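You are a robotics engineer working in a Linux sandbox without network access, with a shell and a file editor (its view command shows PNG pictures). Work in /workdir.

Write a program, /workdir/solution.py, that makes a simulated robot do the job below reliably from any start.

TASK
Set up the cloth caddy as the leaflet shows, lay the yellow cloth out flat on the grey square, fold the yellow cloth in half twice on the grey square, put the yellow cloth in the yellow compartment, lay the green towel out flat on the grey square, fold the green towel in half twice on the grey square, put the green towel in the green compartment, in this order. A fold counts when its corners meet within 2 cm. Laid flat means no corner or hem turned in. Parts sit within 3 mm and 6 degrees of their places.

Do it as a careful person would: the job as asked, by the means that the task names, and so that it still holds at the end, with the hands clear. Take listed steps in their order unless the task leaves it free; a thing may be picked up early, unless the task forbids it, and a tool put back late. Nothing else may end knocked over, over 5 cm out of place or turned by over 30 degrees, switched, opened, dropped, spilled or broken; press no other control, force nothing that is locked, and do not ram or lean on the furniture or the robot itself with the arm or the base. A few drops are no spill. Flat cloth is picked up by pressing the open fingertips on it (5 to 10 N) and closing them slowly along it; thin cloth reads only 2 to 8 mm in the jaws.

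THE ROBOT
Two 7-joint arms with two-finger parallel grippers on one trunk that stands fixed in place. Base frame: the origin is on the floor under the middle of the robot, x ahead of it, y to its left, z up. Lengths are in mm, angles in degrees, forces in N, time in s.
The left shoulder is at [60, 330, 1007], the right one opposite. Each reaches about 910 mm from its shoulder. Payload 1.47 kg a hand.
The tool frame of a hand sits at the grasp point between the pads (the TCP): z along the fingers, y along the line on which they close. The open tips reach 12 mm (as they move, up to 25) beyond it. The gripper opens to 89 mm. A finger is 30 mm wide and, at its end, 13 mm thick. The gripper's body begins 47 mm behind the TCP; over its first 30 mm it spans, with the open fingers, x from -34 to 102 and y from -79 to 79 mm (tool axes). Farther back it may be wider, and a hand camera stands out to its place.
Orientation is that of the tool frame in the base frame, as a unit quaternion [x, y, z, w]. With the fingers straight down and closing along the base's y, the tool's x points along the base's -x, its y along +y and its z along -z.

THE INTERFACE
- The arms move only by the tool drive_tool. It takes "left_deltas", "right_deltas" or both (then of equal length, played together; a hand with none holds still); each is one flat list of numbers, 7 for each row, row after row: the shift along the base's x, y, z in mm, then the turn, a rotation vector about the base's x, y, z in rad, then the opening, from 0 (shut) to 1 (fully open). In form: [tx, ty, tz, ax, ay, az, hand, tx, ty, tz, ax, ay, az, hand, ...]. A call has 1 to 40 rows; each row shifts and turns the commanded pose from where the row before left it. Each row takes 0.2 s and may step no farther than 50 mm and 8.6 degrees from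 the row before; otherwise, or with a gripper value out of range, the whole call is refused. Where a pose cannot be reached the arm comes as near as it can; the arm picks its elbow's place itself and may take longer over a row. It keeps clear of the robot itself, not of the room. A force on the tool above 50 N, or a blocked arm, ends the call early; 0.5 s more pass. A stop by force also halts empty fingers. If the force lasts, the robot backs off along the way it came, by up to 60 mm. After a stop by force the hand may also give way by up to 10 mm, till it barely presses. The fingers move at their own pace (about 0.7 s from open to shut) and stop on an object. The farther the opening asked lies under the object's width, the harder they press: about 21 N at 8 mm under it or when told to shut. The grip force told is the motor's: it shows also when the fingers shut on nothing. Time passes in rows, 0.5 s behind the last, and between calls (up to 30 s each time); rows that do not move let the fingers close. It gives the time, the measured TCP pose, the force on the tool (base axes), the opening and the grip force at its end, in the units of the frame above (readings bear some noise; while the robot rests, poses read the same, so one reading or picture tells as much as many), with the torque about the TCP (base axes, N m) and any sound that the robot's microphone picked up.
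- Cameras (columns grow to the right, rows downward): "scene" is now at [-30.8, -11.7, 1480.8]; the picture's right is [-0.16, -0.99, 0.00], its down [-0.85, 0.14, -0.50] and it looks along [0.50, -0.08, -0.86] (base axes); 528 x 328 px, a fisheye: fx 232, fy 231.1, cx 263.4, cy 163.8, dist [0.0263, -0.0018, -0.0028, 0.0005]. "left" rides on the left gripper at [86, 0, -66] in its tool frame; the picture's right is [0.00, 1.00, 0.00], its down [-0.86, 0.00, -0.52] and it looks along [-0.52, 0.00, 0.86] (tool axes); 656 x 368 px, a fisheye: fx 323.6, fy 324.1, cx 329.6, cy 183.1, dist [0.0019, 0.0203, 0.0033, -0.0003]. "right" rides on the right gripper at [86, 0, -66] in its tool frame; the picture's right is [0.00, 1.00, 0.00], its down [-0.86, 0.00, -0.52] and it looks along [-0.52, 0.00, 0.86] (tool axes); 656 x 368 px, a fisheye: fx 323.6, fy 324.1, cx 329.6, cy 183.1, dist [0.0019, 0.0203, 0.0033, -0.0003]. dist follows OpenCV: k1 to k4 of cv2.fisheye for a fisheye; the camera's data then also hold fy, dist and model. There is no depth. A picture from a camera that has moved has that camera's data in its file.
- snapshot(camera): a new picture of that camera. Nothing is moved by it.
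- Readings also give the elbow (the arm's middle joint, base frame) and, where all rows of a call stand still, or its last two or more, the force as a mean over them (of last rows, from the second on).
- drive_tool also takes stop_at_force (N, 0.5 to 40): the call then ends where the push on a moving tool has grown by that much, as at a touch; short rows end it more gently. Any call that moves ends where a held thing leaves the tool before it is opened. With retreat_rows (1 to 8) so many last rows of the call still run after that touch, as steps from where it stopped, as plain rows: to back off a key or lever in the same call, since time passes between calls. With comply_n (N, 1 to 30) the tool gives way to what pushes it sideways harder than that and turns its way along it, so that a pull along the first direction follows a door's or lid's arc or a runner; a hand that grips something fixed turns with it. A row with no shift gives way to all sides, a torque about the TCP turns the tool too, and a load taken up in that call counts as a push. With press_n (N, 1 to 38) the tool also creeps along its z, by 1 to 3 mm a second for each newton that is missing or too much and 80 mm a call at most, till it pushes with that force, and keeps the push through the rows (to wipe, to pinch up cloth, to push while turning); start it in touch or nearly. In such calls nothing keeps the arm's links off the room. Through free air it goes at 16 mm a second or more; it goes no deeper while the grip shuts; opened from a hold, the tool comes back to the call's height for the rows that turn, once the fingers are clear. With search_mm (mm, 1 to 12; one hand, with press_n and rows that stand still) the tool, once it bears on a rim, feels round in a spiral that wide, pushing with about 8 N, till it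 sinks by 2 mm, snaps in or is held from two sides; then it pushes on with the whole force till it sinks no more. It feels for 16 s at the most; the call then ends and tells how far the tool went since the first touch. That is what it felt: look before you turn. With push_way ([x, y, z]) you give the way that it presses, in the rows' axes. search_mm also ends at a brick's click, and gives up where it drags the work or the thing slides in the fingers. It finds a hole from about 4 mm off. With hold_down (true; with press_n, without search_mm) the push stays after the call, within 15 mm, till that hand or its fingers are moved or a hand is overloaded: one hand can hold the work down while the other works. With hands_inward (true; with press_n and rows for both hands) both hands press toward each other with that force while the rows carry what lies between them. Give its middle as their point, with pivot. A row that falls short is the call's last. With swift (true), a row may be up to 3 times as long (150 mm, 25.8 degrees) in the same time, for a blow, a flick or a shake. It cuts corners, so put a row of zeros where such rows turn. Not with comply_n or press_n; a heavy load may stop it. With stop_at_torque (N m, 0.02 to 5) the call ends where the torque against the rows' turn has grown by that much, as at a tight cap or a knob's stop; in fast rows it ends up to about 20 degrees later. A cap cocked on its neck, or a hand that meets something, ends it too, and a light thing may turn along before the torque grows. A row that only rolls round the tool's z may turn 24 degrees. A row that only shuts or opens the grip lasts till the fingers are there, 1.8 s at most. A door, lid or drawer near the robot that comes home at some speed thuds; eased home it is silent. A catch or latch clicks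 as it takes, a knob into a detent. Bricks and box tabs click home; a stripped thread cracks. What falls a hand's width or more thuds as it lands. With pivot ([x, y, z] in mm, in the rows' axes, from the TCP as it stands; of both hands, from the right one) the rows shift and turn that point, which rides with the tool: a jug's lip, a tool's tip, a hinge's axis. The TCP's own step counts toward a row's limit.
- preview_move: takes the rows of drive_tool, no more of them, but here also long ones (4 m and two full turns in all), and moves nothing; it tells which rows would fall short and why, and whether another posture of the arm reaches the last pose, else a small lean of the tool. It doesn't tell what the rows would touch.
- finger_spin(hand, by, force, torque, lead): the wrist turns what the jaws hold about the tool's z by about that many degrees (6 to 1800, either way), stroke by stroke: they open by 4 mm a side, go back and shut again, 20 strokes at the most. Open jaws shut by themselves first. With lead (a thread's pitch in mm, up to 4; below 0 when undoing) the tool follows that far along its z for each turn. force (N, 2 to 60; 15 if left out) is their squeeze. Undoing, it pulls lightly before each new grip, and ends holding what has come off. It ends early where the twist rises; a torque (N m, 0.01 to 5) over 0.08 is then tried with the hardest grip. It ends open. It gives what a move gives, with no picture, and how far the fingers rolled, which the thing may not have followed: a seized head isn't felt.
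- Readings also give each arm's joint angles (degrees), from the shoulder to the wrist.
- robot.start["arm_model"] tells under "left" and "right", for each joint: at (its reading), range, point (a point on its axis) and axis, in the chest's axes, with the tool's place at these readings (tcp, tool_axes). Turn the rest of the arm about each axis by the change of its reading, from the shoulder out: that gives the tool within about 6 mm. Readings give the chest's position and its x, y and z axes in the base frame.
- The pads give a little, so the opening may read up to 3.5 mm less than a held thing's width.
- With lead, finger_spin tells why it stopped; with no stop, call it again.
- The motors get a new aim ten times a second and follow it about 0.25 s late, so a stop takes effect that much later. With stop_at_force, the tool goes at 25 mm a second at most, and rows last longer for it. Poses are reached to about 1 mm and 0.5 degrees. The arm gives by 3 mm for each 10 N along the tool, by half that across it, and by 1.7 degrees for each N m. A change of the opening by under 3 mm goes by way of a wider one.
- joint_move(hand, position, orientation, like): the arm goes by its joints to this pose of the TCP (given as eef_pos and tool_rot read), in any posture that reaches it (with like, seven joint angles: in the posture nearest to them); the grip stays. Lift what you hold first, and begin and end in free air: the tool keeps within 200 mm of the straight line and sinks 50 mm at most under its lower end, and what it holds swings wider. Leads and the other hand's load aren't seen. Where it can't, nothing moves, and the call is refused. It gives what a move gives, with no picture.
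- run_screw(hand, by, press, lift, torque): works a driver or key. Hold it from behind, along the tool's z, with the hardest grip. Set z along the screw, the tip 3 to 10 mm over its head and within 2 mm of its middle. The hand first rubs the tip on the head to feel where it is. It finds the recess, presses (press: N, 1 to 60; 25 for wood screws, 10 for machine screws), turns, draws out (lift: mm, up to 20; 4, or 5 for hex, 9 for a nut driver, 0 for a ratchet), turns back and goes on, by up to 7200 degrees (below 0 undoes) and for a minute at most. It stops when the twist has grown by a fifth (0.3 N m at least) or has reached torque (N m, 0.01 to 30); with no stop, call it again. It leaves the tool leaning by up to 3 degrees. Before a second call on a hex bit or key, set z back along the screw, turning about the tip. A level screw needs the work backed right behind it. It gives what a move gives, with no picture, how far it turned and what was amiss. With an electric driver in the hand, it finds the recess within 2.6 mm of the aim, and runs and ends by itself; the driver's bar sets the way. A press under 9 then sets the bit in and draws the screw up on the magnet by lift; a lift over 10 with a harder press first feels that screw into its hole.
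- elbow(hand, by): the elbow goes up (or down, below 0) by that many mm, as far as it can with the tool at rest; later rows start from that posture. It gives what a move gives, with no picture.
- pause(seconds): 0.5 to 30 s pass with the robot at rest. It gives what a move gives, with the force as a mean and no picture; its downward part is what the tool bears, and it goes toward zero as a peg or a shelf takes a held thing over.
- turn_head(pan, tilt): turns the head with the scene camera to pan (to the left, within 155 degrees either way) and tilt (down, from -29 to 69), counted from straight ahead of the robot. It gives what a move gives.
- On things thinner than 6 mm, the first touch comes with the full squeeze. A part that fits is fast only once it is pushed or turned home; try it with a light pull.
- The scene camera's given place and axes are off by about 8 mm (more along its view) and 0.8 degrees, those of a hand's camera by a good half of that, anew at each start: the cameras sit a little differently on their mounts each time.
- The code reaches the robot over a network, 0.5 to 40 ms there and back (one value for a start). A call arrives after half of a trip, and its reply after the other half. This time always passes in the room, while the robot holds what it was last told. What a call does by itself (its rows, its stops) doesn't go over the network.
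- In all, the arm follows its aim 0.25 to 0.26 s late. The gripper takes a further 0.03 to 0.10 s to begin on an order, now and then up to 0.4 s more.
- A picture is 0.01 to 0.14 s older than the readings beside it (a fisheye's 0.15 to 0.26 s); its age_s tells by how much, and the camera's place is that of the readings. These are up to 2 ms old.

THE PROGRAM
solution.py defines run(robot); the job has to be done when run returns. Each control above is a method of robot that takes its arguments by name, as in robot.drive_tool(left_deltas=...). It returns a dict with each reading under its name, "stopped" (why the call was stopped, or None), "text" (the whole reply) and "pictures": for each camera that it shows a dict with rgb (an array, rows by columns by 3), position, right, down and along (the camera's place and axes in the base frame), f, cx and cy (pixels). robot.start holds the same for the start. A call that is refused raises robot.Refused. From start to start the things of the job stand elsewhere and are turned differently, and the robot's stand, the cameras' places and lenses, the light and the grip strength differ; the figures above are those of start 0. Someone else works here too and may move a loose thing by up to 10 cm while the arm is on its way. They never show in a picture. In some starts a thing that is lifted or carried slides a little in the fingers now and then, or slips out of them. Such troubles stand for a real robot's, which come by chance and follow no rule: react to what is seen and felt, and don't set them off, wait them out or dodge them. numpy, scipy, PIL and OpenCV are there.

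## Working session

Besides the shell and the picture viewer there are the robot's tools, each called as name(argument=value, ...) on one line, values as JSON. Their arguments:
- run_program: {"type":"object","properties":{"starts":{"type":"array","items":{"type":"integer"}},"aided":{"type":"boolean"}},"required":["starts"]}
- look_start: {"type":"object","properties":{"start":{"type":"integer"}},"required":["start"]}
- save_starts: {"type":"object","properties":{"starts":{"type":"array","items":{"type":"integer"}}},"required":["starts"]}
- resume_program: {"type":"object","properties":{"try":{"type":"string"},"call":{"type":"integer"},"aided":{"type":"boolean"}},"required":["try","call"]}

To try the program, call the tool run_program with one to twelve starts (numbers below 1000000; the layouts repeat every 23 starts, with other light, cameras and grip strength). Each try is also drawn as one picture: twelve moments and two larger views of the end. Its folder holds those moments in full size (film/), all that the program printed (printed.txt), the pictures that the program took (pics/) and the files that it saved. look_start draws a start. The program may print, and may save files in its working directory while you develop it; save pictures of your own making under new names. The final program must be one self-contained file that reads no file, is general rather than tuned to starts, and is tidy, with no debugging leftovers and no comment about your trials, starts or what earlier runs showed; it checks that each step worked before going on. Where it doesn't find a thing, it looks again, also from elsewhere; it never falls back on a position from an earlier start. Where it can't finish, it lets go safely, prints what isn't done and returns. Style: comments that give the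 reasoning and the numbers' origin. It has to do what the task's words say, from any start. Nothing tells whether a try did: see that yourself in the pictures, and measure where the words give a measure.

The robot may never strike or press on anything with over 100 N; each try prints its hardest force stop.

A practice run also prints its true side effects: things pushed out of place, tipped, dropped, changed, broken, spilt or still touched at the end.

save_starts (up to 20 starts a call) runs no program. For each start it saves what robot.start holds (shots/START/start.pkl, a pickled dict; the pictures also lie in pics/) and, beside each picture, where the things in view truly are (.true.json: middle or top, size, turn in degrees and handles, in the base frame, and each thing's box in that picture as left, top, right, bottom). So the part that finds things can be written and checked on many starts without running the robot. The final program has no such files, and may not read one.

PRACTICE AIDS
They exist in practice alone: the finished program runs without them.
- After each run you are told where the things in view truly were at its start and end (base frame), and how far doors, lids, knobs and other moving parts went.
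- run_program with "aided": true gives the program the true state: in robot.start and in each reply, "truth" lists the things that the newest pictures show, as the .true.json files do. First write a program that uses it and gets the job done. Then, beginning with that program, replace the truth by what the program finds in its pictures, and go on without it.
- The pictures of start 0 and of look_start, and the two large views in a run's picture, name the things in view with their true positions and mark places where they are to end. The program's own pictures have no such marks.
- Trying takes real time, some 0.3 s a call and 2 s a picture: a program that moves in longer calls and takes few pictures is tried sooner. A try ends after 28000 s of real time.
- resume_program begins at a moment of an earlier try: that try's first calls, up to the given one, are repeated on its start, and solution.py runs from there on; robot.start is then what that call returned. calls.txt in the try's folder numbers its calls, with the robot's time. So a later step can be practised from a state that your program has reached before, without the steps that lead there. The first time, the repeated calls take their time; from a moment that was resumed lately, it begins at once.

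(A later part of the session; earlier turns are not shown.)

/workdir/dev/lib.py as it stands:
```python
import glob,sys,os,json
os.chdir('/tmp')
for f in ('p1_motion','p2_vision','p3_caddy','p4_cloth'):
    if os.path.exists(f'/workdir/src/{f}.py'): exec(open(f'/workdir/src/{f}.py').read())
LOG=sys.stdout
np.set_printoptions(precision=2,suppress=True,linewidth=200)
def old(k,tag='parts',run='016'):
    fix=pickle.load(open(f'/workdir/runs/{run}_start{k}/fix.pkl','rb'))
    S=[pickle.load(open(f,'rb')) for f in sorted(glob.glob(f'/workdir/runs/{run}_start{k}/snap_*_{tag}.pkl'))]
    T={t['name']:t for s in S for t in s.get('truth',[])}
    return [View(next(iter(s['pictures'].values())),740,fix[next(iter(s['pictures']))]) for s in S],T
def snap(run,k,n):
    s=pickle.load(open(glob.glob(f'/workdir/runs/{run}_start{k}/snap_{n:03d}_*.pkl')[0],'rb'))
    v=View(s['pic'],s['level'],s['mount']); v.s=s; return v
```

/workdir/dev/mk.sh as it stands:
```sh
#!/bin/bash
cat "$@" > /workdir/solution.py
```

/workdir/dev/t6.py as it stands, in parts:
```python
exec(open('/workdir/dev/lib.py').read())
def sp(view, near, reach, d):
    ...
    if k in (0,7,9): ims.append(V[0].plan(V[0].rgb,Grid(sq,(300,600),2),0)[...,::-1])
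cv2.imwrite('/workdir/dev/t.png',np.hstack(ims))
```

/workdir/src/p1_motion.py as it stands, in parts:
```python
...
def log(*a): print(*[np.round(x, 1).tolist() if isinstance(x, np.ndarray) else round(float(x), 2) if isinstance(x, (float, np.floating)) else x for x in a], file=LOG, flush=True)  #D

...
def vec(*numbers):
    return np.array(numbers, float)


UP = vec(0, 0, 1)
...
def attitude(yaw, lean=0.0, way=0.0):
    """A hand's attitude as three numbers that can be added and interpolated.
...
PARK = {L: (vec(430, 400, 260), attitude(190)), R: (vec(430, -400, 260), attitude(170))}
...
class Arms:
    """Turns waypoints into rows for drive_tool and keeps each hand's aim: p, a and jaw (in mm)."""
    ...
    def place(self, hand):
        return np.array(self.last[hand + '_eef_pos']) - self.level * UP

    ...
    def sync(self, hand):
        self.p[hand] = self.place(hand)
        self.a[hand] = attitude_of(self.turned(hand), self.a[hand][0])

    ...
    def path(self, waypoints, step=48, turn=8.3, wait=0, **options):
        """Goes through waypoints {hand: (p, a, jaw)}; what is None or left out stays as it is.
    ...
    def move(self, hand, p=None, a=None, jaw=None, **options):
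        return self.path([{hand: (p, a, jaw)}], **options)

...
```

run_program(starts=[25,28,29,30,38,23,24,31,32,36,40,43], aided=true)

```text
start 25: the program ran to its end; ended at 130 s after 69 calls; force stops 0; side effects: none; picture: runs/017_start25/film.png
truly, at the start (base frame, mm): divider middle [714.0, -561.0, 770.0], turned 34.0 degrees; yellow marker peg middle [417.0, -567.0, 761.0], turned -145.0 degrees; green marker peg middle [548.0, -619.0, 751.0], turned -39.0 degrees; yellow cloth middle [536.0, 214.0, 755.0]; grey square top [605.0, -55.0, 740.0], turned -90.0 degrees; yellow compartment top [526.0, -350.0, 744.0], turned -90.0 degrees; green towel middle [789.0, 264.0, 757.0]; green compartment top [714.0, -350.0, 744.0], turned -90.0 degrees; marker holder middle [568.0, -562.0, 749.0], turned -123.0 degrees
truly, at the end (base frame, mm): divider middle [648.0, -373.0, 770.0], turned 90.0 degrees; yellow marker peg middle [417.0, -567.0, 761.0], turned -145.0 degrees; green marker peg middle [548.0, -619.0, 751.0], turned -39.0 degrees; yellow cloth middle [536.0, 214.0, 755.0]; grey square top [605.0, -55.0, 740.0], turned -90.0 degrees; yellow compartment top [526.0, -350.0, 744.0], turned -90.0 degrees; green towel middle [789.0, 264.0, 757.0]; green compartment top [714.0, -350.0, 744.0], turned -90.0 degrees; cloth caddy middle [620.0, -363.0, 762.0], turned -90.0 degrees; marker holder middle [568.0, -562.0, 749.0], turned -123.0 degrees; slotted rest middle [714.0, -561.0, 748.0], turned 34.0 degrees; leaflet middle [931.0, -230.0, 873.0], turned -93.0 degrees
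FAILED the divider was not found standing in its rest

start 28: the program ran to its end; ended at 130 s after 69 calls; force stops 0; side effects: none; picture: runs/017_start28/film.png
truly, at the start (base frame, mm): divider middle [776.0, -426.0, 770.0], turned -3.0 degrees; yellow marker peg middle [614.0, -488.0, 751.0], turned -170.0 degrees; green marker peg middle [729.0, -565.0, 761.0], turned 67.0 degrees; yellow cloth middle [552.0, 352.0, 759.0]; grey square top [605.0, 45.0, 740.0], turned -90.0 degrees; yellow compartment top [526.0, -250.0, 744.0], turned -90.0 degrees; green towel middle [785.0, 368.0, 760.0]; green compartment top [714.0, -250.0, 744.0], turned -90.0 degrees; cloth caddy middle [620.0, -263.0, 762.0], turned -90.0 degrees; marker holder middle [575.0, -426.0, 749.0], turned -75.0 degrees
truly, at the end (base frame, mm): divider middle [636.0, -265.0, 769.0], turned 95.0 degrees; yellow marker peg middle [614.0, -488.0, 751.0], turned -170.0 degrees; green marker peg middle [729.0, -565.0, 761.0], turned 67.0 degrees; yellow cloth middle [552.0, 352.0, 759.0]; grey square top [605.0, 45.0, 740.0], turned -90.0 degrees; yellow compartment top [526.0, -250.0, 744.0], turned -90.0 degrees; green towel middle [785.0, 368.0, 760.0]; green compartment top [714.0, -250.0, 744.0], turned -90.0 degrees; cloth caddy middle [620.0, -263.0, 762.0], turned -90.0 degrees; marker holder middle [575.0, -426.0, 749.0], turned -75.0 degrees; slotted rest middle [776.0, -426.0, 748.0], turned -3.0 degrees; leaflet middle [930.0, -32.0, 873.0], turned -88.0 degrees
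FAILED the divider was not found standing in its rest

start 29: the program ran to its end; ended at 130 s after 68 calls; force stops 0; side effects: none; picture: runs/017_start29/film.png
truly, at the start (base frame, mm): divider middle [684.0, -604.0, 770.0], turned 28.0 degrees; yellow marker peg middle [536.0, -552.0, 751.0], turned 172.0 degrees; green marker peg middle [498.0, -684.0, 761.0], turned 165.0 degrees; yellow cloth middle [538.0, 152.0, 756.0]; grey square top [605.0, -105.0, 740.0], turned -90.0 degrees; yellow compartment top [526.0, -400.0, 744.0], turned -90.0 degrees; green towel middle [792.0, 206.0, 758.0]; green compartment top [714.0, -400.0, 744.0], turned -90.0 degrees; marker holder middle [502.0, -590.0, 749.0], turned -103.0 degrees
truly, at the end (base frame, mm): divider middle [580.0, -415.0, 746.0], turned 147.0 degrees; yellow marker peg middle [536.0, -552.0, 751.0], turned 172.0 degrees; green marker peg middle [498.0, -684.0, 761.0], turned 165.0 degrees; yellow cloth middle [538.0, 152.0, 756.0]; grey square top [605.0, -105.0, 740.0], turned -90.0 degrees; yellow compartment top [526.0, -400.0, 744.0], turned -90.0 degrees; green towel middle [792.0, 206.0, 758.0]; green compartment top [714.0, -400.0, 744.0], turned -90.0 degrees; cloth caddy middle [620.0, -413.0, 762.0], turned -90.0 degrees; slotted rest middle [684.0, -604.0, 748.0], turned 28.0 degrees; marker holder middle [502.0, -590.0, 749.0], turned -103.0 degrees; leaflet middle [952.0, -258.0, 873.0], turned -94.0 degrees
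FAILED the divider was not found standing in its rest

start 30: the program ran to its end; ended at 129 s after 69 calls; force stops 1, the hardest at 52 N; side effects: none; picture: runs/017_start30/film.png
truly, at the start (base frame, mm): divider middle [679.0, -523.0, 770.0], turned -1.0 degrees; yellow marker peg middle [655.0, -598.0, 761.0], turned -159.0 degrees; green marker peg middle [485.0, -611.0, 751.0], turned 4.0 degrees; yellow cloth middle [553.0, 172.0, 758.0]; grey square top [605.0, -55.0, 740.0], turned -90.0 degrees; yellow compartment top [526.0, -350.0, 744.0], turned -90.0 degrees; green towel middle [770.0, 283.0, 758.0]; green compartment top [714.0, -350.0, 744.0], turned -90.0 degrees; cloth caddy middle [620.0, -363.0, 762.0], turned -90.0 degrees; marker holder middle [480.0, -546.0, 749.0], turned -86.0 degrees; slotted rest middle [679.0, -523.0, 748.0], turned -1.0 degrees
truly, at the end (base frame, mm): divider middle [620.0, -348.0, 789.0], turned 90.0 degrees; yellow marker peg middle [655.0, -598.0, 761.0], turned -159.0 degrees; green marker peg middle [485.0, -611.0, 751.0], turned 4.0 degrees; yellow cloth middle [553.0, 172.0, 758.0]; grey square top [605.0, -55.0, 740.0], turned -90.0 degrees; yellow compartment top [526.0, -350.0, 744.0], turned -90.0 degrees; green towel middle [770.0, 283.0, 758.0]; green compartment top [714.0, -350.0, 744.0], turned -90.0 degrees; cloth caddy middle [620.0, -363.0, 762.0], turned -90.0 degrees; slotted rest middle [679.0, -523.0, 748.0], turned -1.0 degrees; marker holder middle [480.0, -546.0, 749.0], turned -86.0 degrees
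FAILED the divider was not found standing in its rest

start 38: the program ran to its end; ended at 127 s after 69 calls; force stops 0; side effects: none; picture: runs/017_start38/film.png
truly, at the start (base frame, mm): divider middle [680.0, -446.0, 770.0], turned -6.0 degrees; yellow marker peg middle [539.0, -537.0, 761.0], turned -168.0 degrees; green marker peg middle [458.0, -406.0, 751.0], turned 28.0 degrees; yellow cloth middle [540.0, 296.0, 756.0]; grey square top [605.0, 45.0, 740.0], turned -90.0 degrees; yellow compartment top [526.0, -250.0, 744.0], turned -90.0 degrees; green towel middle [791.0, 350.0, 759.0]; green compartment top [714.0, -250.0, 744.0], turned -90.0 degrees; cloth caddy middle [620.0, -263.0, 762.0], turned -90.0 degrees
truly, at the end (base frame, mm): divider middle [619.0, -248.0, 789.0], turned 90.0 degrees; yellow marker peg middle [539.0, -537.0, 761.0], turned -168.0 degrees; green marker peg middle [458.0, -406.0, 751.0], turned 28.0 degrees; yellow cloth middle [540.0, 296.0, 756.0]; grey square top [605.0, 45.0, 740.0], turned -90.0 degrees; yellow compartment top [526.0, -250.0, 744.0], turned -90.0 degrees; green towel middle [791.0, 350.0, 759.0]; green compartment top [714.0, -250.0, 744.0], turned -90.0 degrees; cloth caddy middle [620.0, -263.0, 762.0], turned -90.0 degrees; slotted rest middle [680.0, -445.0, 748.0], turned -6.0 degrees; marker holder middle [480.0, -465.0, 749.0], turned -69.0 degrees
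FAILED the divider was not found standing in its rest

start 23: the program ran to its end; ended at 127 s after 69 calls; force stops 0; side effects: none; picture: runs/017_start23/film.png
truly, at the start (base frame, mm): divider middle [739.0, -521.0, 770.0], turned -7.0 degrees; yellow marker peg middle [590.0, -596.0, 761.0], turned 106.0 degrees; green marker peg middle [582.0, -530.0, 761.0], turned 14.0 degrees; yellow cloth middle [539.0, 218.0, 762.0]; grey square top [605.0, -5.0, 740.0], turned -90.0 degrees; yellow compartment top [526.0, -300.0, 744.0], turned -90.0 degrees; green towel middle [786.0, 354.0, 759.0]; green compartment top [714.0, -300.0, 744.0], turned -90.0 degrees; marker holder middle [525.0, -480.0, 749.0], turned -90.0 degrees
truly, at the end (base frame, mm): divider middle [646.0, -324.0, 770.0], turned 90.0 degrees; yellow marker peg middle [590.0, -596.0, 761.0], turned 106.0 degrees; green marker peg middle [582.0, -530.0, 761.0], turned 14.0 degrees; yellow cloth middle [539.0, 218.0, 762.0]; grey square top [605.0, -5.0, 740.0], turned -90.0 degrees; yellow compartment top [526.0, -300.0, 744.0], turned -90.0 degrees; green towel middle [786.0, 354.0, 759.0]; green compartment top [714.0, -300.0, 744.0], turned -90.0 degrees; cloth caddy middle [620.0, -313.0, 762.0], turned -90.0 degrees; marker holder middle [525.0, -480.0, 749.0], turned -90.0 degrees; slotted rest middle [739.0, -521.0, 748.0], turned -7.0 degrees
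FAILED the divider was not found standing in its rest

start 24: the program ran to its end; ended at 314 s after 166 calls; force stops 0; side effects: cc green marker on the floor; picture: runs/017_start24/film.png
truly, at the start (base frame, mm): divider middle [724.0, -602.0, 770.0], turned -1.0 degrees; yellow marker peg middle [625.0, -657.0, 761.0], turned -112.0 degrees; green marker peg middle [431.0, -628.0, 761.0], turned -150.0 degrees; yellow cloth middle [537.0, 207.0, 757.0]; grey square top [605.0, -105.0, 740.0], turned -90.0 degrees; yellow compartment top [526.0, -400.0, 744.0], turned -90.0 degrees; green towel middle [773.0, 208.0, 758.0]; green compartment top [714.0, -400.0, 744.0], turned -90.0 degrees; marker holder middle [525.0, -580.0, 749.0], turned -90.0 degrees
truly, at the end (base frame, mm): divider middle [609.0, -419.0, 769.0], turned 90.0 degrees; yellow marker peg middle [533.0, -612.0, 751.0], turned -90.0 degrees; yellow cloth middle [537.0, 207.0, 757.0]; grey square top [605.0, -105.0, 740.0], turned -90.0 degrees; yellow compartment top [515.0, -420.0, 744.0], turned -90.0 degrees; green towel middle [773.0, 208.0, 758.0]; green compartment top [703.0, -420.0, 744.0], turned -90.0 degrees; cloth caddy middle [609.0, -433.0, 762.0], turned -90.0 degrees; marker holder middle [527.0, -581.0, 749.0], turned -90.0 degrees; slotted rest middle [724.0, -602.0, 748.0], turned 0.0 degrees; leaflet middle [941.0, -176.0, 873.0], turned -91.0 degrees
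FAILED the yellow peg is not in its socket

start 31: the program ran to its end; ended at 125 s after 69 calls; force stops 1, the hardest at 50 N; side effects: none; picture: runs/017_start31/film.png
truly, at the start (base frame, mm): divider middle [676.0, -542.0, 770.0], turned -35.0 degrees; yellow marker peg middle [492.0, -607.0, 761.0], turned 112.0 degrees; green marker peg middle [433.0, -541.0, 761.0], turned -164.0 degrees; yellow cloth middle [534.0, 263.0, 756.0]; grey square top [605.0, -55.0, 740.0], turned -90.0 degrees; yellow compartment top [526.0, -350.0, 744.0], turned -90.0 degrees; green towel middle [775.0, 284.0, 759.0]; green compartment top [714.0, -350.0, 744.0], turned -90.0 degrees; cloth caddy middle [620.0, -363.0, 762.0], turned -90.0 degrees; marker holder middle [525.0, -530.0, 749.0], turned -90.0 degrees; slotted rest middle [676.0, -542.0, 748.0], turned -35.0 degrees
truly, at the end (base frame, mm): divider middle [619.0, -348.0, 789.0], turned 90.0 degrees; yellow marker peg middle [492.0, -607.0, 761.0], turned 112.0 degrees; green marker peg middle [433.0, -541.0, 761.0], turned -164.0 degrees; yellow cloth middle [534.0, 263.0, 756.0]; grey square top [605.0, -55.0, 740.0], turned -90.0 degrees; yellow compartment top [526.0, -350.0, 744.0], turned -90.0 degrees; green towel middle [775.0, 284.0, 759.0]; green compartment top [714.0, -350.0, 744.0], turned -90.0 degrees; cloth caddy middle [620.0, -363.0, 762.0], turned -90.0 degrees; slotted rest middle [676.0, -542.0, 748.0], turned -35.0 degrees; marker holder middle [525.0, -530.0, 749.0], turned -90.0 degrees; leaflet middle [935.0, -159.0, 873.0], turned -91.0 degrees
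FAILED the divider was not found standing in its rest

start 32: the program ran to its end; ended at 127 s after 69 calls; force stops 0; side effects: none; picture: runs/017_start32/film.png
truly, at the start (base frame, mm): divider middle [689.0, -580.0, 770.0], turned -16.0 degrees; yellow marker peg middle [627.0, -502.0, 761.0], turned 3.0 degrees; green marker peg middle [596.0, -656.0, 761.0], turned 7.0 degrees; yellow cloth middle [510.0, 189.0, 757.0]; grey square top [605.0, -55.0, 740.0], turned -90.0 degrees; yellow compartment top [526.0, -350.0, 744.0], turned -90.0 degrees; green towel middle [804.0, 281.0, 759.0]; green compartment top [714.0, -350.0, 744.0], turned -90.0 degrees; cloth caddy middle [620.0, -363.0, 762.0], turned -90.0 degrees; marker holder middle [525.0, -530.0, 749.0], turned -90.0 degrees
truly, at the end (base frame, mm): divider middle [642.0, -368.0, 769.0], turned 90.0 degrees; yellow marker peg middle [627.0, -502.0, 761.0], turned 3.0 degrees; green marker peg middle [596.0, -656.0, 761.0], turned 7.0 degrees; yellow cloth middle [510.0, 189.0, 757.0]; grey square top [605.0, -55.0, 740.0], turned -90.0 degrees; yellow compartment top [526.0, -350.0, 744.0], turned -90.0 degrees; green towel middle [804.0, 281.0, 759.0]; green compartment top [714.0, -350.0, 744.0], turned -90.0 degrees; cloth caddy middle [620.0, -363.0, 762.0], turned -90.0 degrees; marker holder middle [525.0, -530.0, 749.0], turned -90.0 degrees; slotted rest middle [689.0, -581.0, 748.0], turned -16.0 degrees; leaflet middle [929.0, -129.0, 873.0], turned -88.0 degrees
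FAILED the divider was not found standing in its rest

start 36: the program ran to its end; ended at 165 s after 69 calls; force stops 0; side effects: none; picture: runs/017_start36/film.png
truly, at the start (base frame, mm): divider middle [713.0, -573.0, 770.0], turned -13.0 degrees; yellow marker peg middle [518.0, -596.0, 761.0], turned -78.0 degrees; green marker peg middle [495.0, -646.0, 761.0], turned -156.0 degrees; yellow cloth middle [514.0, 198.0, 756.0]; grey square top [605.0, -55.0, 740.0], turned -90.0 degrees; yellow compartment top [526.0, -350.0, 744.0], turned -90.0 degrees; green towel middle [725.0, 200.0, 759.0]; green compartment top [714.0, -350.0, 744.0], turned -90.0 degrees; cloth caddy middle [620.0, -363.0, 762.0], turned -90.0 degrees; marker holder middle [525.0, -530.0, 749.0], turned -90.0 degrees; slotted rest middle [713.0, -573.0, 748.0], turned -13.0 degrees
truly, at the end (base frame, mm): divider middle [671.0, -371.0, 769.0], turned 90.0 degrees; yellow marker peg middle [518.0, -596.0, 761.0], turned -78.0 degrees; green marker peg middle [495.0, -646.0, 761.0], turned -156.0 degrees; yellow cloth middle [514.0, 198.0, 756.0]; grey square top [605.0, -55.0, 740.0], turned -90.0 degrees; yellow compartment top [526.0, -350.0, 744.0], turned -90.0 degrees; green towel middle [725.0, 200.0, 759.0]; green compartment top [714.0, -350.0, 744.0], turned -90.0 degrees; cloth caddy middle [620.0, -363.0, 762.0], turned -90.0 degrees; marker holder middle [525.0, -530.0, 749.0], turned -90.0 degrees; slotted rest middle [713.0, -573.0, 748.0], turned -13.0 degrees
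FAILED the divider was not found standing in its rest

start 40: the program ran to its end; ended at 126 s after 69 calls; force stops 0; side effects: none; picture: runs/017_start40/film.png
truly, at the start (base frame, mm): divider middle [775.0, -439.0, 770.0], turned -23.0 degrees; yellow marker peg middle [654.0, -471.0, 761.0], turned -24.0 degrees; green marker peg middle [445.0, -446.0, 761.0], turned -18.0 degrees; yellow cloth middle [562.0, 306.0, 754.0]; grey square top [605.0, 45.0, 740.0], turned -90.0 degrees; yellow compartment top [526.0, -250.0, 744.0], turned -90.0 degrees; green towel middle [796.0, 359.0, 758.0]; green compartment top [714.0, -250.0, 744.0], turned -90.0 degrees; marker holder middle [525.0, -430.0, 749.0], turned -90.0 degrees
truly, at the end (base frame, mm): divider middle [621.0, -256.0, 790.0], turned 91.0 degrees; yellow marker peg middle [654.0, -471.0, 761.0], turned -24.0 degrees; green marker peg middle [445.0, -446.0, 761.0], turned -18.0 degrees; yellow cloth middle [562.0, 306.0, 754.0]; grey square top [605.0, 45.0, 740.0], turned -90.0 degrees; yellow compartment top [526.0, -250.0, 744.0], turned -90.0 degrees; green towel middle [796.0, 359.0, 758.0]; green compartment top [714.0, -250.0, 744.0], turned -90.0 degrees; cloth caddy middle [620.0, -263.0, 762.0], turned -90.0 degrees; marker holder middle [525.0, -430.0, 749.0], turned -90.0 degrees; slotted rest middle [776.0, -439.0, 748.0], turned -24.0 degrees
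FAILED the divider was not found standing in its rest

start 43: the program ran to its end; ended at 252 s after 127 calls; force stops 0; side effects: none; picture: runs/017_start43/film.png
truly, at the start (base frame, mm): divider middle [697.0, -438.0, 770.0], turned -24.0 degrees; yellow marker peg middle [745.0, -510.0, 761.0], turned 4.0 degrees; green marker peg middle [527.0, -477.0, 761.0], turned -56.0 degrees; yellow cloth middle [530.0, 332.0, 757.0]; grey square top [605.0, 45.0, 740.0], turned -90.0 degrees; yellow compartment top [526.0, -250.0, 744.0], turned -90.0 degrees; green towel middle [803.0, 393.0, 759.0]; green compartment top [714.0, -250.0, 744.0], turned -90.0 degrees; marker holder middle [525.0, -430.0, 749.0], turned -90.0 degrees
truly, at the end (base frame, mm): divider middle [607.0, -277.0, 769.0], turned 97.0 degrees; yellow marker peg middle [552.0, -390.0, 789.0], turned -162.0 degrees; green marker peg middle [527.0, -477.0, 761.0], turned -56.0 degrees; yellow cloth middle [530.0, 332.0, 757.0]; grey square top [605.0, 45.0, 740.0], turned -90.0 degrees; yellow compartment top [513.0, -290.0, 744.0], turned -83.0 degrees; green towel middle [803.0, 393.0, 759.0]; green compartment top [700.0, -265.0, 744.0], turned -83.0 degrees; cloth caddy middle [608.0, -290.0, 762.0], turned -83.0 degrees; marker holder middle [525.0, -430.0, 749.0], turned -90.0 degrees; slotted rest middle [697.0, -438.0, 748.0], turned -24.0 degrees; leaflet middle [942.0, -55.0, 873.0], turned -95.0 degrees
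FAILED the yellow peg was not found
```

```bash
cd /workdir/runs; cut -c1-420 017_start25/log.txt; echo; cut -c1-420 017_start38/log.txt; echo; cut -c1-300 017_start24/log.txt | head -70
```

```text
mounts [605.58, -55.01, 1.71, -0.01, 175.23, 0.19, 0.59, -9.47, -0.17, 0.62, 0.07, -5.96, -1.3, -5.99, 0.19, -0.58, -0.29] 0.19 771
   feel [545.6, -115.0, 1.7] -0.8 [-1.3, -1.2, 4.4]
level 739.2
square [605.6, -55.0] t 50.8
caddy [620.395, -350.356, 0.047, 0.994] 0.11 144
divider [713.1, -558.5] 179.46 8.71 34.4
divider [713.1, -561.2] 180.03 6.03 34.47
   settle [-2.3, 0.9, -0.5] [0.0, -0.0, -0.0]
       -> [0.8, -0.5, 0.7] [0.0, 0.1, 0.1]
  grip 4.0 [-0.1, -0.8, -0.5] [0.01, -0.01, 0.02] [1.0, -0.3, 0.9]
  lifted 4.0 [-0.4, -0.2, -0.8] [0.0, 0.02, 0.0]
caddy [620.44, -350.353, 0.025, 0.994] 0.15 130
   settle [0.9, -0.0, -0.8] [0.1, 0.1, 0.1]
       -> [1.1, -0.1, 0.6] [0.1, 0.1, 0.1]
  above 4.0 [0.1, 0.4, -0.7] [0.02, 0.02, -0.01]
  down [0.9, -1.5, 41.8] [-0.3, -0.4, -0.4] [-0.07, 0.04, 0.03]
   STOP 45 stopped in row 4 (right hand): it sank and bears again, or is held from two sides; the commanded pose is now the measured one
  pressed [-0.4, 3.5, 22.1] [0.7, 0.3, 0.1] [-0.03, 0.02, 0.0] time: 89.9
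left_eef_pos: [430.1, 399.9, 998.4]
left_tool_rot: [0.996, 0.086, -0.002, 0.001]
left_ft_force: [-0.5, -1.1, 0.0]
left_mean force: [0.11, 0.02, 0.04]
left_wrist_torque: [0.02, 0.03, -0.02]
left_opening: 89.0
left_finger_force: 0.1
left_joint angles: [12.6, -20.3, -20.6, 130.6, -7.4, 68.8,
   feel [620.4, -300.4, 54.0] 64.3 [-2.5, 0.6, 9.5]
   SHORT 52 right [620.5, -400.4, 86.0] [180.0, 0.0, 0.0] [634.9, -398.9, 111.0] 2.47 [20.0, 30.1, -31.1, 101.6, 19.4, 51.2, -19.9]
   feel [620.5, -400.4, 54.0] 67.93 [0.1, 0.1, -0.5]
FAILED the divider was not found standing in its rest
[('divider', [648.0, -373.0, 770.0], 92, 90.0, [744.0, 796.0]), ('yellow marker peg', [417.0, -567.0, 761.0], 0, -145.0, [740.0, 782.0]), ('green marker peg', [548.0, -619.0, 751.0], 90, -39.0, [738.0, 764.0]), ('cloth caddy', [620.0, -363.0, 762.0], 0, -90.0, [740.0, 785.0])]

mounts [604.16, 44.44, 2.2, 0.06, 175.1, -3.96, 3.7, -1.53, 0.07, 0.27, 0.17, -0.38, 0.13, -2.2, 0.07, 0.09, -0.17] 0.19 709
   feel [544.2, -15.6, 2.2] -0.6 [-1.8, -1.1, 4.4]
level 739.4
square [604.2, 44.4] t 49.8
caddy [618.93, -251.333, -0.016, 0.995] 0.15 134
divider [679.4, -448.3] 179.18 10.8 173.63
divider [678.5, -446.3] 180.22 4.97 173.62
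   settle [1.9, -2.6, -2.0] [-0.0, -0.4, 0.2]
       -> [-1.2, -0.3, -0.5] [0.1, 0.2, -0.2]
  grip 3.9 [-0.2, -0.2, 0.1] [0.01, -0.01, 0.0] [-0.7, 0.7, -2.4]
  lifted 3.9 [0.5, 0.3, -0.6] [0.02, 0.0, 0.03]
caddy [619.077, -251.264, 0.013, 0.997] 0.11 135
   settle [-1.7, -0.8, 0.1] [0.2, 0.0, -0.1]
       -> [0.9, 0.1, 0.2] [0.1, 0.1, -0.0]
  above 3.9 [0.3, 0.2, -1.5] [-0.03, -0.02, 0.0]
  down [1.3, 1.0, 38.7] [0.1, 1.4, 0.9] [0.09, 0.01, -0.05]
   STOP 45 stopped in row 4 (right hand): it sank and bears again, or is held from two sides; the commanded pose is now the measured one
  pressed [1.0, -2.4, 14.8] [0.9, 0.6, -0.6] [-0.01, 0.01, -0.01] time: 88.2
left_eef_pos: [430.1, 400.3, 1000.5]
left_tool_rot: [0.996, 0.089, -0.001, -0.001]
left_ft_force: [-1.0, 0.2, 0.1]
left_mean force: [-0.01, 0.02, -0.12]
left_wrist_torque: [0.01, -0.04, 0.03]
left_opening: 88.9
left_finger_force: 0.2
left_joint angles: [23.1, -22.2, -29.6, 130.4, -11.5, 6
   SHORT 48 right [619.1, -201.3, 86.0] [180.0, 0.0, 0.0] [622.4, -200.9, 113.0] 1.44 [27.7, 27.8, -17.3, 100.9, 10.8, 51.6, 5.8]
   feel [619.1, -201.3, 54.0] 88.31 [-3.4, -0.2, 10.6]
   feel [619.1, -301.3, 54.0] 63.3 [-3.0, -1.8, 10.0]
FAILED the divider was not found standing in its rest
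[('divider', [619.0, -248.0, 789.0], 14, 90.0, [744.0, 835.0]), ('yellow marker peg', [539.0, -537.0, 761.0], 0, -168.0, [740.0, 782.0]), ('green marker peg', [458.0, -406.0, 751.0], 90, 28.0, [738.0, 764.0]), ('cloth caddy', [620.0, -263.0, 762.0], 0, -90.0, [740.0, 785.0])]

   SHORT 11 left [545.0, -137.2, 254.0] [255.0, 1.8, 6.8] [549.6, -128.3, 247.2] 3.93 [45.2, 58.4, 1.0, 24.3, -6.9, 100.2, 115.8]
mounts [604.52, -106.22, 2.44, 0.06, 175.0, -3.06, 1.26, -10.26, 0.36, 0.29, -0.5, -3.79, 1.17, -3.66, -0.13, -0.06, -0.07] 0.19 730
   feel [544.5, -166.2, 2.4] -0.6 [-3.0, -0.3, 4.7]
level 739.4
square [604.5, -106.2] t 48.0
caddy [619.563, -401.255, 0.033, 0.994] 0.1 143
divider [724.0, -603.5] 180.01 8.55 179.71
divider [722.8, -602.7] 180.03 4.4 179.48
   settle [0.2, -1.7, -0.5] [-0.1, 0.4, 0.1]
       -> [0.8, 0.2, -0.2] [0.2, -0.0, -0.3]
  grip 4.0 [0.8, -0.3, -0.5] [0.04, -0.02, 0.02] [-0.1, 0.5, 0.1]
  lifted 4.0 [0.9, 1.1, 0.4] [0.0, 0.05, 0.0]
caddy [619.615, -401.547, 0.057, 0.994] 0.13 138
   settle [-0.4, 0.3, 0.5] [-0.1, 0.2, -0.2]
       -> [0.5, 0.5, 0.3] [-0.1, 0.1, -0.1]
  above 4.0 [-0.6, 0.0, -0.8] [0.02, -0.02, 0.01]
  down [0.5, 0.3, 0.0] [-0.1, 0.9, -0.1] [0.03, 0.02, -0.01]
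   STOP 46 stopped in row 4 (right hand): it sank and bears again, or is held from two sides; the commanded pose is now the measured one
  pressed [-3.3, -5.0, -0.1] [-2.7, -1.5, 2.0] [0.07, 0.1, 0.18] time: 92.8
left_eef_pos: [429.9, 400.0, 999.9]
left_tool_rot: [0.996, 0.089, 0.001, -0.002]
left_ft_force: [0.1, -0.4, 0.3]
left_mean force: [-0.03, -0.07, 0.08]
left_wrist_torque: [0.01, -0.01, 0.0]
left_opening: 89.0
left_finger_force: 0.1
left_joint angles: [17.7, -21.4, -24.9, 130.8, -9.7, 69.0,
   feel [619.6, -351.5, 54.0] 53.9 [-5.4, 0.2, 9.8]
   feel [619.7, -451.5, 54.0] 53.8 [-3.4, 1.0, 11.1]
DIVIDER done 106.4
peg yellow 0.34 [624.7, -657.3, 42.0] [-0.0, -0.0, -1.0] [np.float64(0.34), np.float64(1.48), np.float64(1.7), np.float64(1.55), np.float64(1.69)]
peg yellow 0.06 [624.2, -657.4, 42.0] [-0.0, -0.0, -1.0] [np.float64(0.06), np.float64(1.52), np.float64(1.51), np.float64(1.52), np.float64(1.52)]
   settle [-1.5, 0.2, -6.3] [0.1, 0.0, 0.0]
       -> [0.9, 0.5, 0.0] [-0.0, -0.0, -0.1]
  grip 21.6 [0.1, -0.5, -0.1] [0.1, 1.0, 0.4]
  in hand 0.71 [3.4, 0.0, 23.0] -32.01
   settle [1.3, -1.0, -0.7] [0.0, -0.3, 0.0]
       -> [-0.1, -0.1, 1.0] [0.1, 0.3, -0.0]
  down [0.2, -0.5, 3.4] [-0.5, 0.7, 0.6] [0.0, 0.01, -0.02]
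  searched [4.3, -4.3, 1.4] [-0.6, 0.6, 8.3] time: 146.2
left_eef_pos: [429.9, 400.1, 999.8]
left_tool_rot: [0.996, 0.089, 0.001, -0.002]
left_ft_force: [-0.3, -0.2, -0.7]
left_mean force: [-0.02, -0.02, 0.01]
left_wrist_torque: [0.01, 0.01, -0.01]
left_opening: 89.0
left_finger_force: 0.0
left_joint angles: [17.6, -21.4, -24.8, 130.8, -9.6, 6
caddy [616.193, -407.26, -0.905, 0.994] 0.12 127
  in hand 0.79 [7.9, -0.0, 19.4] -25.88
   settle [-0.5, 0.5, -4.8] [-0.3, -0.1, -0.2]
       -> [-1.1, -0.2, -0.8] [0.1, -0.2, 0.3]
  down [-0.7, 0.2, -0.8] [0.6, 2.2, -1.3] [0.07, -0.02, 0.0]
  searched [-2.1, 0.7, -8.3] [-7.5, -1.3, 7.7] time: 176.8
left_eef_pos: [429.8, 400.2, 999.9]
left_tool_rot: [0.996, 0.089, 0.001, -0.002]
left_ft_force: [0.5, 0.3, -0.3]
left_mean force: [0.03, -0.03, 0.0]
left_wrist_torque: [-0.02, -0.02, 0.0]
left_opening: 89.0
left_finger_force: 0.1
left_joint angles: [17.5, -21.4, -24.8, 130.8, -9.6, 69.0,
peg yellow 0.08 [539.6, -516.4, 56.0] [-0.0, -0.0, -1.0] [np.float64(1.01), np.float64(0.08), np.float64(1.55), np.float64(1.6), np.float64(1.57), np.float64(1.61)]
   settle [2.5, 4.6, -2.8] [-0.1, -0.1, -0.3]
       -> [0.3, 0.1, -0.1] [0.4, -0.1, 0.4]
  grip 24.4 [0.4, 6.5, 5.8] [0.5, 4.6, 1.8]
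peg yellow 0.25 [435.9, -661.6, 11.0] [-0.6, -0.8, 0.0] [np.float64(1.12), np.float64(0.77), np.float64(3.55), np.float64(0.25), np.float64(3.53)]
peg yellow 0.32 [439.1, -657.1, 11.0] [-0.6, -0.8, 0.0] [np.float64(3.44), np.float64(2.24), np.float64(0.32), np.float64(0.32), np.float64(0.32)]
   settle [-0.3, 0.5, -0.0] [-0.0, -0.1, -0.1]
       -> [0.7, -0.6, 0.3] [-0.0, -0.1, -0.1]
```

```bash
cd /workdir; grep -h "down\|settle\|  ->" runs/017_start{28,29,30,23,31,32,36,40,43}/log.txt | cut -c1-100 | grep -B2 down | grep -v "^--" | head -40; cat > dev/t7.py <<'E'
exec(open('/workdir/dev/lib.py').read())
run,k=sys.argv[1:3]; ims=[]
for n in sys.argv[3:]:
    v=snap(run,k,int(n)); im=v.rgb[...,::-1].copy()
    if im.shape[0]!=368: im=cv2.resize(im,(656,368))
    cv2.putText(im,n,(5,25),0,0.8,(0,0,255),2); ims.append(im)
while len(ims)%3: ims.append(ims[0]*0)
cv2.imwrite('/workdir/dev/t.png',np.vstack([np.hstack(ims[i:i+3]) for i in range(0,len(ims),3)]))
E
python3 dev/t7.py 017 24 13 14 15 17 18 19
```

```text
   settle [0.9, 0.9, -0.4] [-0.2, 0.1, 0.2]
       -> [0.3, -0.7, 0.5] [0.3, -0.2, 0.1]
  down [0.6, -0.3, 40.6] [0.3, 1.0, 0.9] [-0.05, 0.01, 0.01]
   settle [0.4, 0.8, 1.7] [0.2, -0.1, -0.2]
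       -> [0.0, -0.6, 0.5] [0.2, -0.2, -0.2]
  down [-0.5, -1.4, 40.9] [0.5, 0.0, 0.7] [-0.06, -0.07, 0.02]
   settle [-1.2, -0.3, 0.6] [-0.2, 0.1, -0.3]
       -> [0.5, 0.2, 0.9] [-0.2, 0.1, -0.3]
  down [1.9, 0.7, 41.4] [-0.1, 0.5, 0.5] [0.09, 0.02, -0.01]
   settle [3.3, 0.1, 1.7] [-0.4, 0.1, -0.0]
       -> [-0.0, -0.2, -0.9] [0.3, -0.2, -0.0]
  down [-0.5, -0.1, 40.3] [-0.2, 0.4, -0.7] [-0.02, -0.01, 0.04]
   settle [-0.4, 2.0, 2.9] [-0.2, 0.0, 0.2]
       -> [0.5, -0.1, -0.3] [-0.2, 0.0, 0.2]
  down [0.8, 0.0, 41.7] [-0.6, 1.2, -0.5] [0.1, 0.02, 0.03]
   settle [-0.7, 1.4, 3.2] [-0.1, 0.0, 0.3]
       -> [0.8, -0.7, 1.0] [0.4, -0.0, 0.3]
  down [0.9, -0.7, 46.9] [1.3, 1.2, -0.3] [-0.03, -0.02, -0.02]
   settle [0.9, -0.9, 0.1] [0.4, -0.2, 0.1]
       -> [0.0, 0.8, -0.3] [0.0, 0.1, -0.2]
  down [-0.9, 4.6, -6.5] [-0.5, 0.0, -0.4] [0.02, 0.01, -0.01]
   settle [2.4, 1.0, 1.9] [0.1, -0.2, -0.2]
       -> [0.9, -0.8, -0.5] [0.0, -0.3, -0.2]
  down [0.4, -0.6, 41.7] [-1.8, 0.5, 0.7] [-0.02, -0.01, -0.04]
   settle [2.4, -0.7, 4.0] [-0.1, -0.0, 0.1]
       -> [-0.6, -0.9, -0.1] [-0.1, -0.0, 0.1]
  down [-0.3, -1.1, 45.8] [0.3, 0.4, 0.5] [0.02, 0.0, -0.01]
   settle [1.3, 0.3, -0.3] [-0.2, 0.1, 0.1]
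       -> [0.0, -0.8, -0.8] [-0.2, 0.1, 0.1]
  down [1.0, -1.0, -5.6] [-1.0, 0.1, 0.5] [0.04, -0.03, 0.04]
   settle [0.3, 2.4, 0.2] [0.7, -0.6, 0.8]
       -> [-0.2, 1.5, 0.4] [0.0, 0.1, 0.1]
  down [-0.2, 1.1, 5.4] [0.3, -0.7, 0.9] [-0.02, 0.04, -0.01]
   settle [-0.2, -0.1, -0.3] [-0.3, 0.1, -0.7]
       -> [-0.5, 0.5, 0.6] [-0.3, 0.2, -0.1]
  down [-0.5, 0.0, -4.5] [0.7, 0.5, 0.1] [0.01, -0.02, -0.05]
```

View /workdir/dev/t.png

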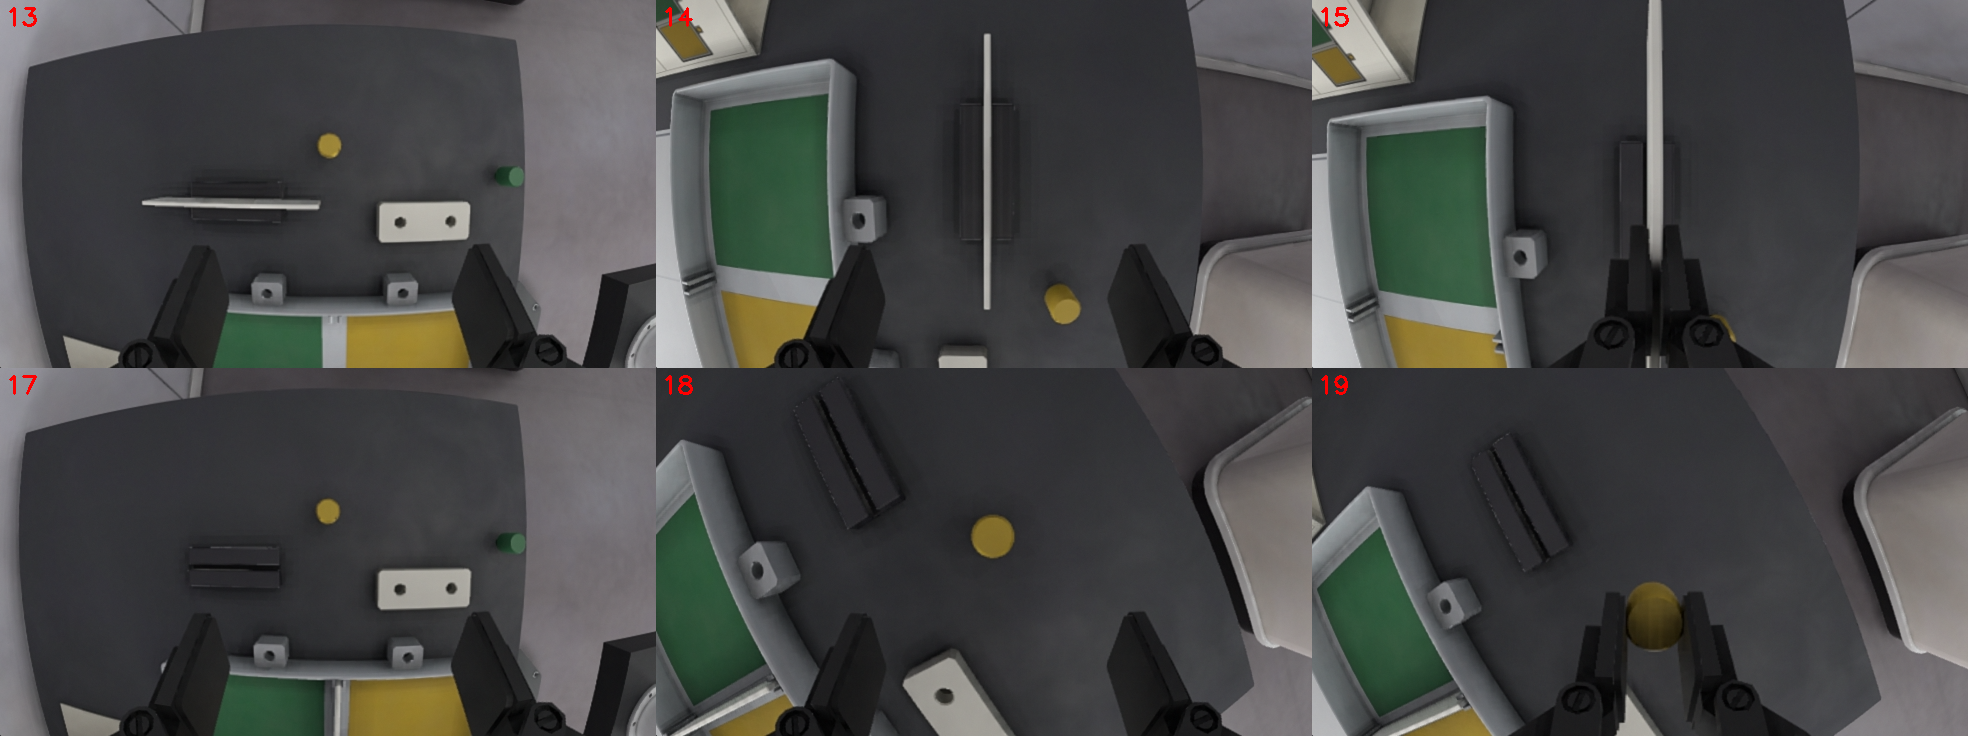

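```bash
cd /workdir/src; cat > m_servo.py <<'E'


def run(robot):
    arms = Arms(robot); arms.path([PARK])
    def e(p): return np.round(arms.place(R) - p, 1).tolist()
    for p, a in ((vec(620, -350, 140), attitude(270, 29, 90)), (vec(550, -450, 130), attitude(90))):
        arms.move(R, p, a, 30); out = [e(p)]
        for _ in range(5): arms.move(R); out.append(e(p))
        robot.pause(seconds=2); arms.move(R); out.append(e(p)); log('still', out); out = []
        for _ in range(6): arms.sync(R); arms.move(R, p, a, wait=1); out.append(e(p))
        log('correct', out); out = []
        for _ in range(6): arms.p[R] = p + 0.5 * (arms.place(R) - p); arms.move(R, p, wait=1); out.append(e(p))
        log('half', out); out = []
        for k in range(1, 9): arms.move(R, p - UP * 3 * k, step=1); out.append(e(p - UP * 3 * k))
        log('down', out); out = []; p = arms.p[R]
        for k in range(1, 13): q = p + vec(0.3 * k, 0, 0); arms.move(R, q); out.append(e(p))
        log('x+', out); out = []
        for k in range(11, 0, -1): q = p + vec(0.3 * k, 0, 0); arms.move(R, q); out.append(e(p))
        log('x-', out); out = []
        for k in range(8): arms.move(R, p + UP * 5 * (1 - k % 2), step=1); out.append(e(arms.p[R]))
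        log('updown', out); out = []
        for k in range(6): arms.move(R, wait=3); out.append(arms.last['right_mean force'] + arms.last['right_wrist_torque'])
        log('force', out)
    log(arms.last['text'])
E
../dev/mk.sh p1_motion.py p2_vision.py m_servo.py
```

```text
(no output)
```

run_program(starts=[0], aided=true)

```text
start 0: the program ran to its end; ended at 145 s after 131 calls; force stops 0; side effects: none; picture: runs/018_start0/film.png
truly, at the start (base frame, mm): divider middle [739.0, -521.0, 770.0], turned -7.0 degrees; yellow marker peg middle [590.0, -596.0, 761.0], turned 106.0 degrees; green marker peg middle [582.0, -530.0, 761.0], turned 14.0 degrees; yellow cloth middle [539.0, 218.0, 762.0]; grey square top [605.0, -5.0, 740.0], turned -90.0 degrees; yellow compartment top [526.0, -300.0, 744.0], turned -90.0 degrees; green towel middle [786.0, 354.0, 759.0]; green compartment top [714.0, -300.0, 744.0], turned -90.0 degrees; marker holder middle [525.0, -480.0, 749.0], turned -90.0 degrees
truly, at the end (base frame, mm): divider middle [739.0, -521.0, 770.0], turned -7.0 degrees; yellow marker peg middle [590.0, -596.0, 761.0], turned 106.0 degrees; green marker peg middle [582.0, -530.0, 761.0], turned 14.0 degrees; yellow cloth middle [539.0, 218.0, 762.0]; grey square top [605.0, -5.0, 740.0], turned -90.0 degrees; yellow compartment top [526.0, -300.0, 744.0], turned -90.0 degrees; green towel middle [786.0, 354.0, 759.0]; green compartment top [714.0, -300.0, 744.0], turned -90.0 degrees; marker holder middle [525.0, -480.0, 749.0], turned -90.0 degrees; cloth caddy middle [620.0, -313.0, 762.0], turned -90.0 degrees; slotted rest middle [739.0, -521.0, 748.0], turned -7.0 degrees
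```

```bash
cd /workdir; cat runs/018_start0/log.txt | head -24
```

```text
still [[-0.4, 1.4, 2.7], [-0.9, 1.4, 2.3], [-0.9, 1.4, 2.3], [-0.9, 1.4, 2.2], [-0.9, 1.4, 2.3], [-0.9, 1.4, 2.3], [-0.9, 1.4, 2.3]]
correct [[0.9, -0.7, -0.4], [-0.5, -0.5, -0.3], [0.8, 0.1, 0.7], [-0.8, 0.4, -0.5], [0.1, 0.3, 0.5], [-0.2, 0.2, -0.6]]
half [[0.2, -0.4, -0.4], [0.2, -0.4, -0.4], [0.2, -0.4, -0.4], [0.3, 0.6, -0.2], [0.2, -0.6, -0.4], [0.2, -0.5, -0.4]]
down [[0.4, -0.3, 0.4], [-0.2, -0.1, 0.0], [-0.1, -0.1, 0.4], [0.4, 0.9, 1.1], [-0.2, -0.6, 1.1], [0.0, -0.3, 0.7], [0.1, -0.1, 0.0], [0.1, -0.5, 0.8]]
x+ [[0.3, 0.8, 0.8], [0.2, 0.7, 0.8], [0.9, -0.3, 0.7], [1.0, -0.2, 0.7], [1.0, -0.2, 0.7], [2.2, -0.5, 0.7], [2.1, -0.5, 0.7], [2.1, 0.7, -0.4], [3.1, 0.2, 0.7], [3.0, 0.3, 0.4], [3.0, 0.3, 0.5], [3.2, -0.6, 0.5]]
x- [[3.3, -0.5, 0.5], [3.2, -0.5, 0.5], [3.3, -0.5, 0.5], [3.1, 0.7, 0.5], [1.9, -0.6, 0.7], [2.0, -0.5, 0.7], [2.0, -0.5, 0.7], [2.0, -0.5, 0.7], [0.9, -0.2, 0.5], [-0.1, -0.1, 0.3], [-0.2, -0.2, 0.5]]
updown [[0.6, -0.3, 0.3], [0.9, -0.4, -0.4], [-0.1, -0.2, 0.3], [-0.2, 0.5, 0.8], [0.4, 0.3, 0.8], [-0.4, 0.2, 0.3], [-0.2, -0.2, 0.2], [0.1, -0.1, 0.2]]
force [[-0.16, 0.02, 0.09, -0.01, -0.04, 0.02], [0.06, 0.07, -0.23, -0.02, 0.02, 0.05], [0.24, -0.09, 0.14, -0.02, 0.03, 0.0], [0.2, 0.16, -0.22, -0.03, 0.0, -0.01], [-0.16, 0.08, 0.2, -0.01, 0.01, 0.0], [-0.18, -0.14, 0.01, -0.01, 0.03, -0.04]]
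still [[-0.9, 1.6, -1.5], [-1.0, 1.6, -1.3], [-1.0, 1.6, -1.4], [-1.0, 1.6, -1.4], [-1.0, 1.6, -1.4], [-1.0, 1.6, -1.4], [-1.0, 1.6, -1.4]]
correct [[0.0, -0.7, 1.3], [0.3, 1.0, -0.3], [0.6, -0.3, 0.1], [-0.6, 0.0, 0.0], [0.5, -0.1, 0.1], [0.3, 0.1, -1.2]]
half [[-0.9, -0.6, 0.0], [0.4, 0.2, 0.1], [-0.7, 0.2, -0.2], [0.4, 0.0, -0.1], [0.4, 0.0, -0.1], [0.4, 0.0, -0.1]]
down [[0.3, -0.8, 0.7], [-0.1, -0.7, 0.3], [0.0, -0.7, 0.3], [-0.1, -0.5, -0.2], [0.4, -0.4, 0.6], [0.1, 0.1, 1.1], [0.1, 0.2, 0.5], [-0.1, -0.7, 1.0]]
x+ [[0.1, 0.3, 1.0], [0.0, 0.2, 1.0], [0.8, -0.2, 1.1], [0.8, -0.2, 1.1], [0.9, -0.9, 1.1], [2.0, -0.2, 1.1], [2.0, -0.3, 1.1], [1.8, -1.1, -0.2], [3.2, -0.4, 0.8], [3.2, -0.3, 0.2], [3.2, -0.3, 1.0], [3.2, -0.3, 1.0]]
x- [[3.2, -0.3, 0.9], [3.2, -0.3, 1.0], [3.2, -0.3, 1.0], [2.1, -0.2, 0.0], [2.1, 0.1, 1.3], [2.0, 0.1, 1.1], [2.0, 0.1, 1.1], [1.1, 0.0, 1.2], [1.2, 0.0, 1.2], [1.1, 0.0, 1.1], [1.2, 0.0, 1.1]]
updown [[0.2, 0.2, 0.8], [-0.4, 0.2, 0.3], [0.1, -0.5, 0.2], [0.5, -0.5, 0.5], [0.0, -0.5, 0.0], [0.4, -0.5, 1.2], [0.4, 0.4, 0.2], [0.5, -0.7, 0.4]]
force [[0.03, 0.19, -0.12, 0.0, 0.01, 0.02], [-0.06, -0.09, 0.34, 0.04, -0.02, 0.0], [0.05, 0.04, -0.02, 0.01, -0.01, 0.03], [0.31, 0.02, -0.17, 0.01, 0.02, 0.02], [-0.08, 0.09, 0.08, 0.02, -0.01, 0.01], [0.12, 0.16, -0.07, 0.0, 0.0, 0.0]]
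time: 144.8
left_eef_pos: [430.4, 399.4, 998.3]
left_tool_rot: [0.996, 0.085, 0.001, 0.001]
left_ft_force: [-0.1, 0.5, 0.4]
left_mean force: [0.03, -0.04, 0.13]
left_wrist_torque: [0.0, -0.01, -0.01]
left_opening: 88.8
left_finger_force: 0.0
```

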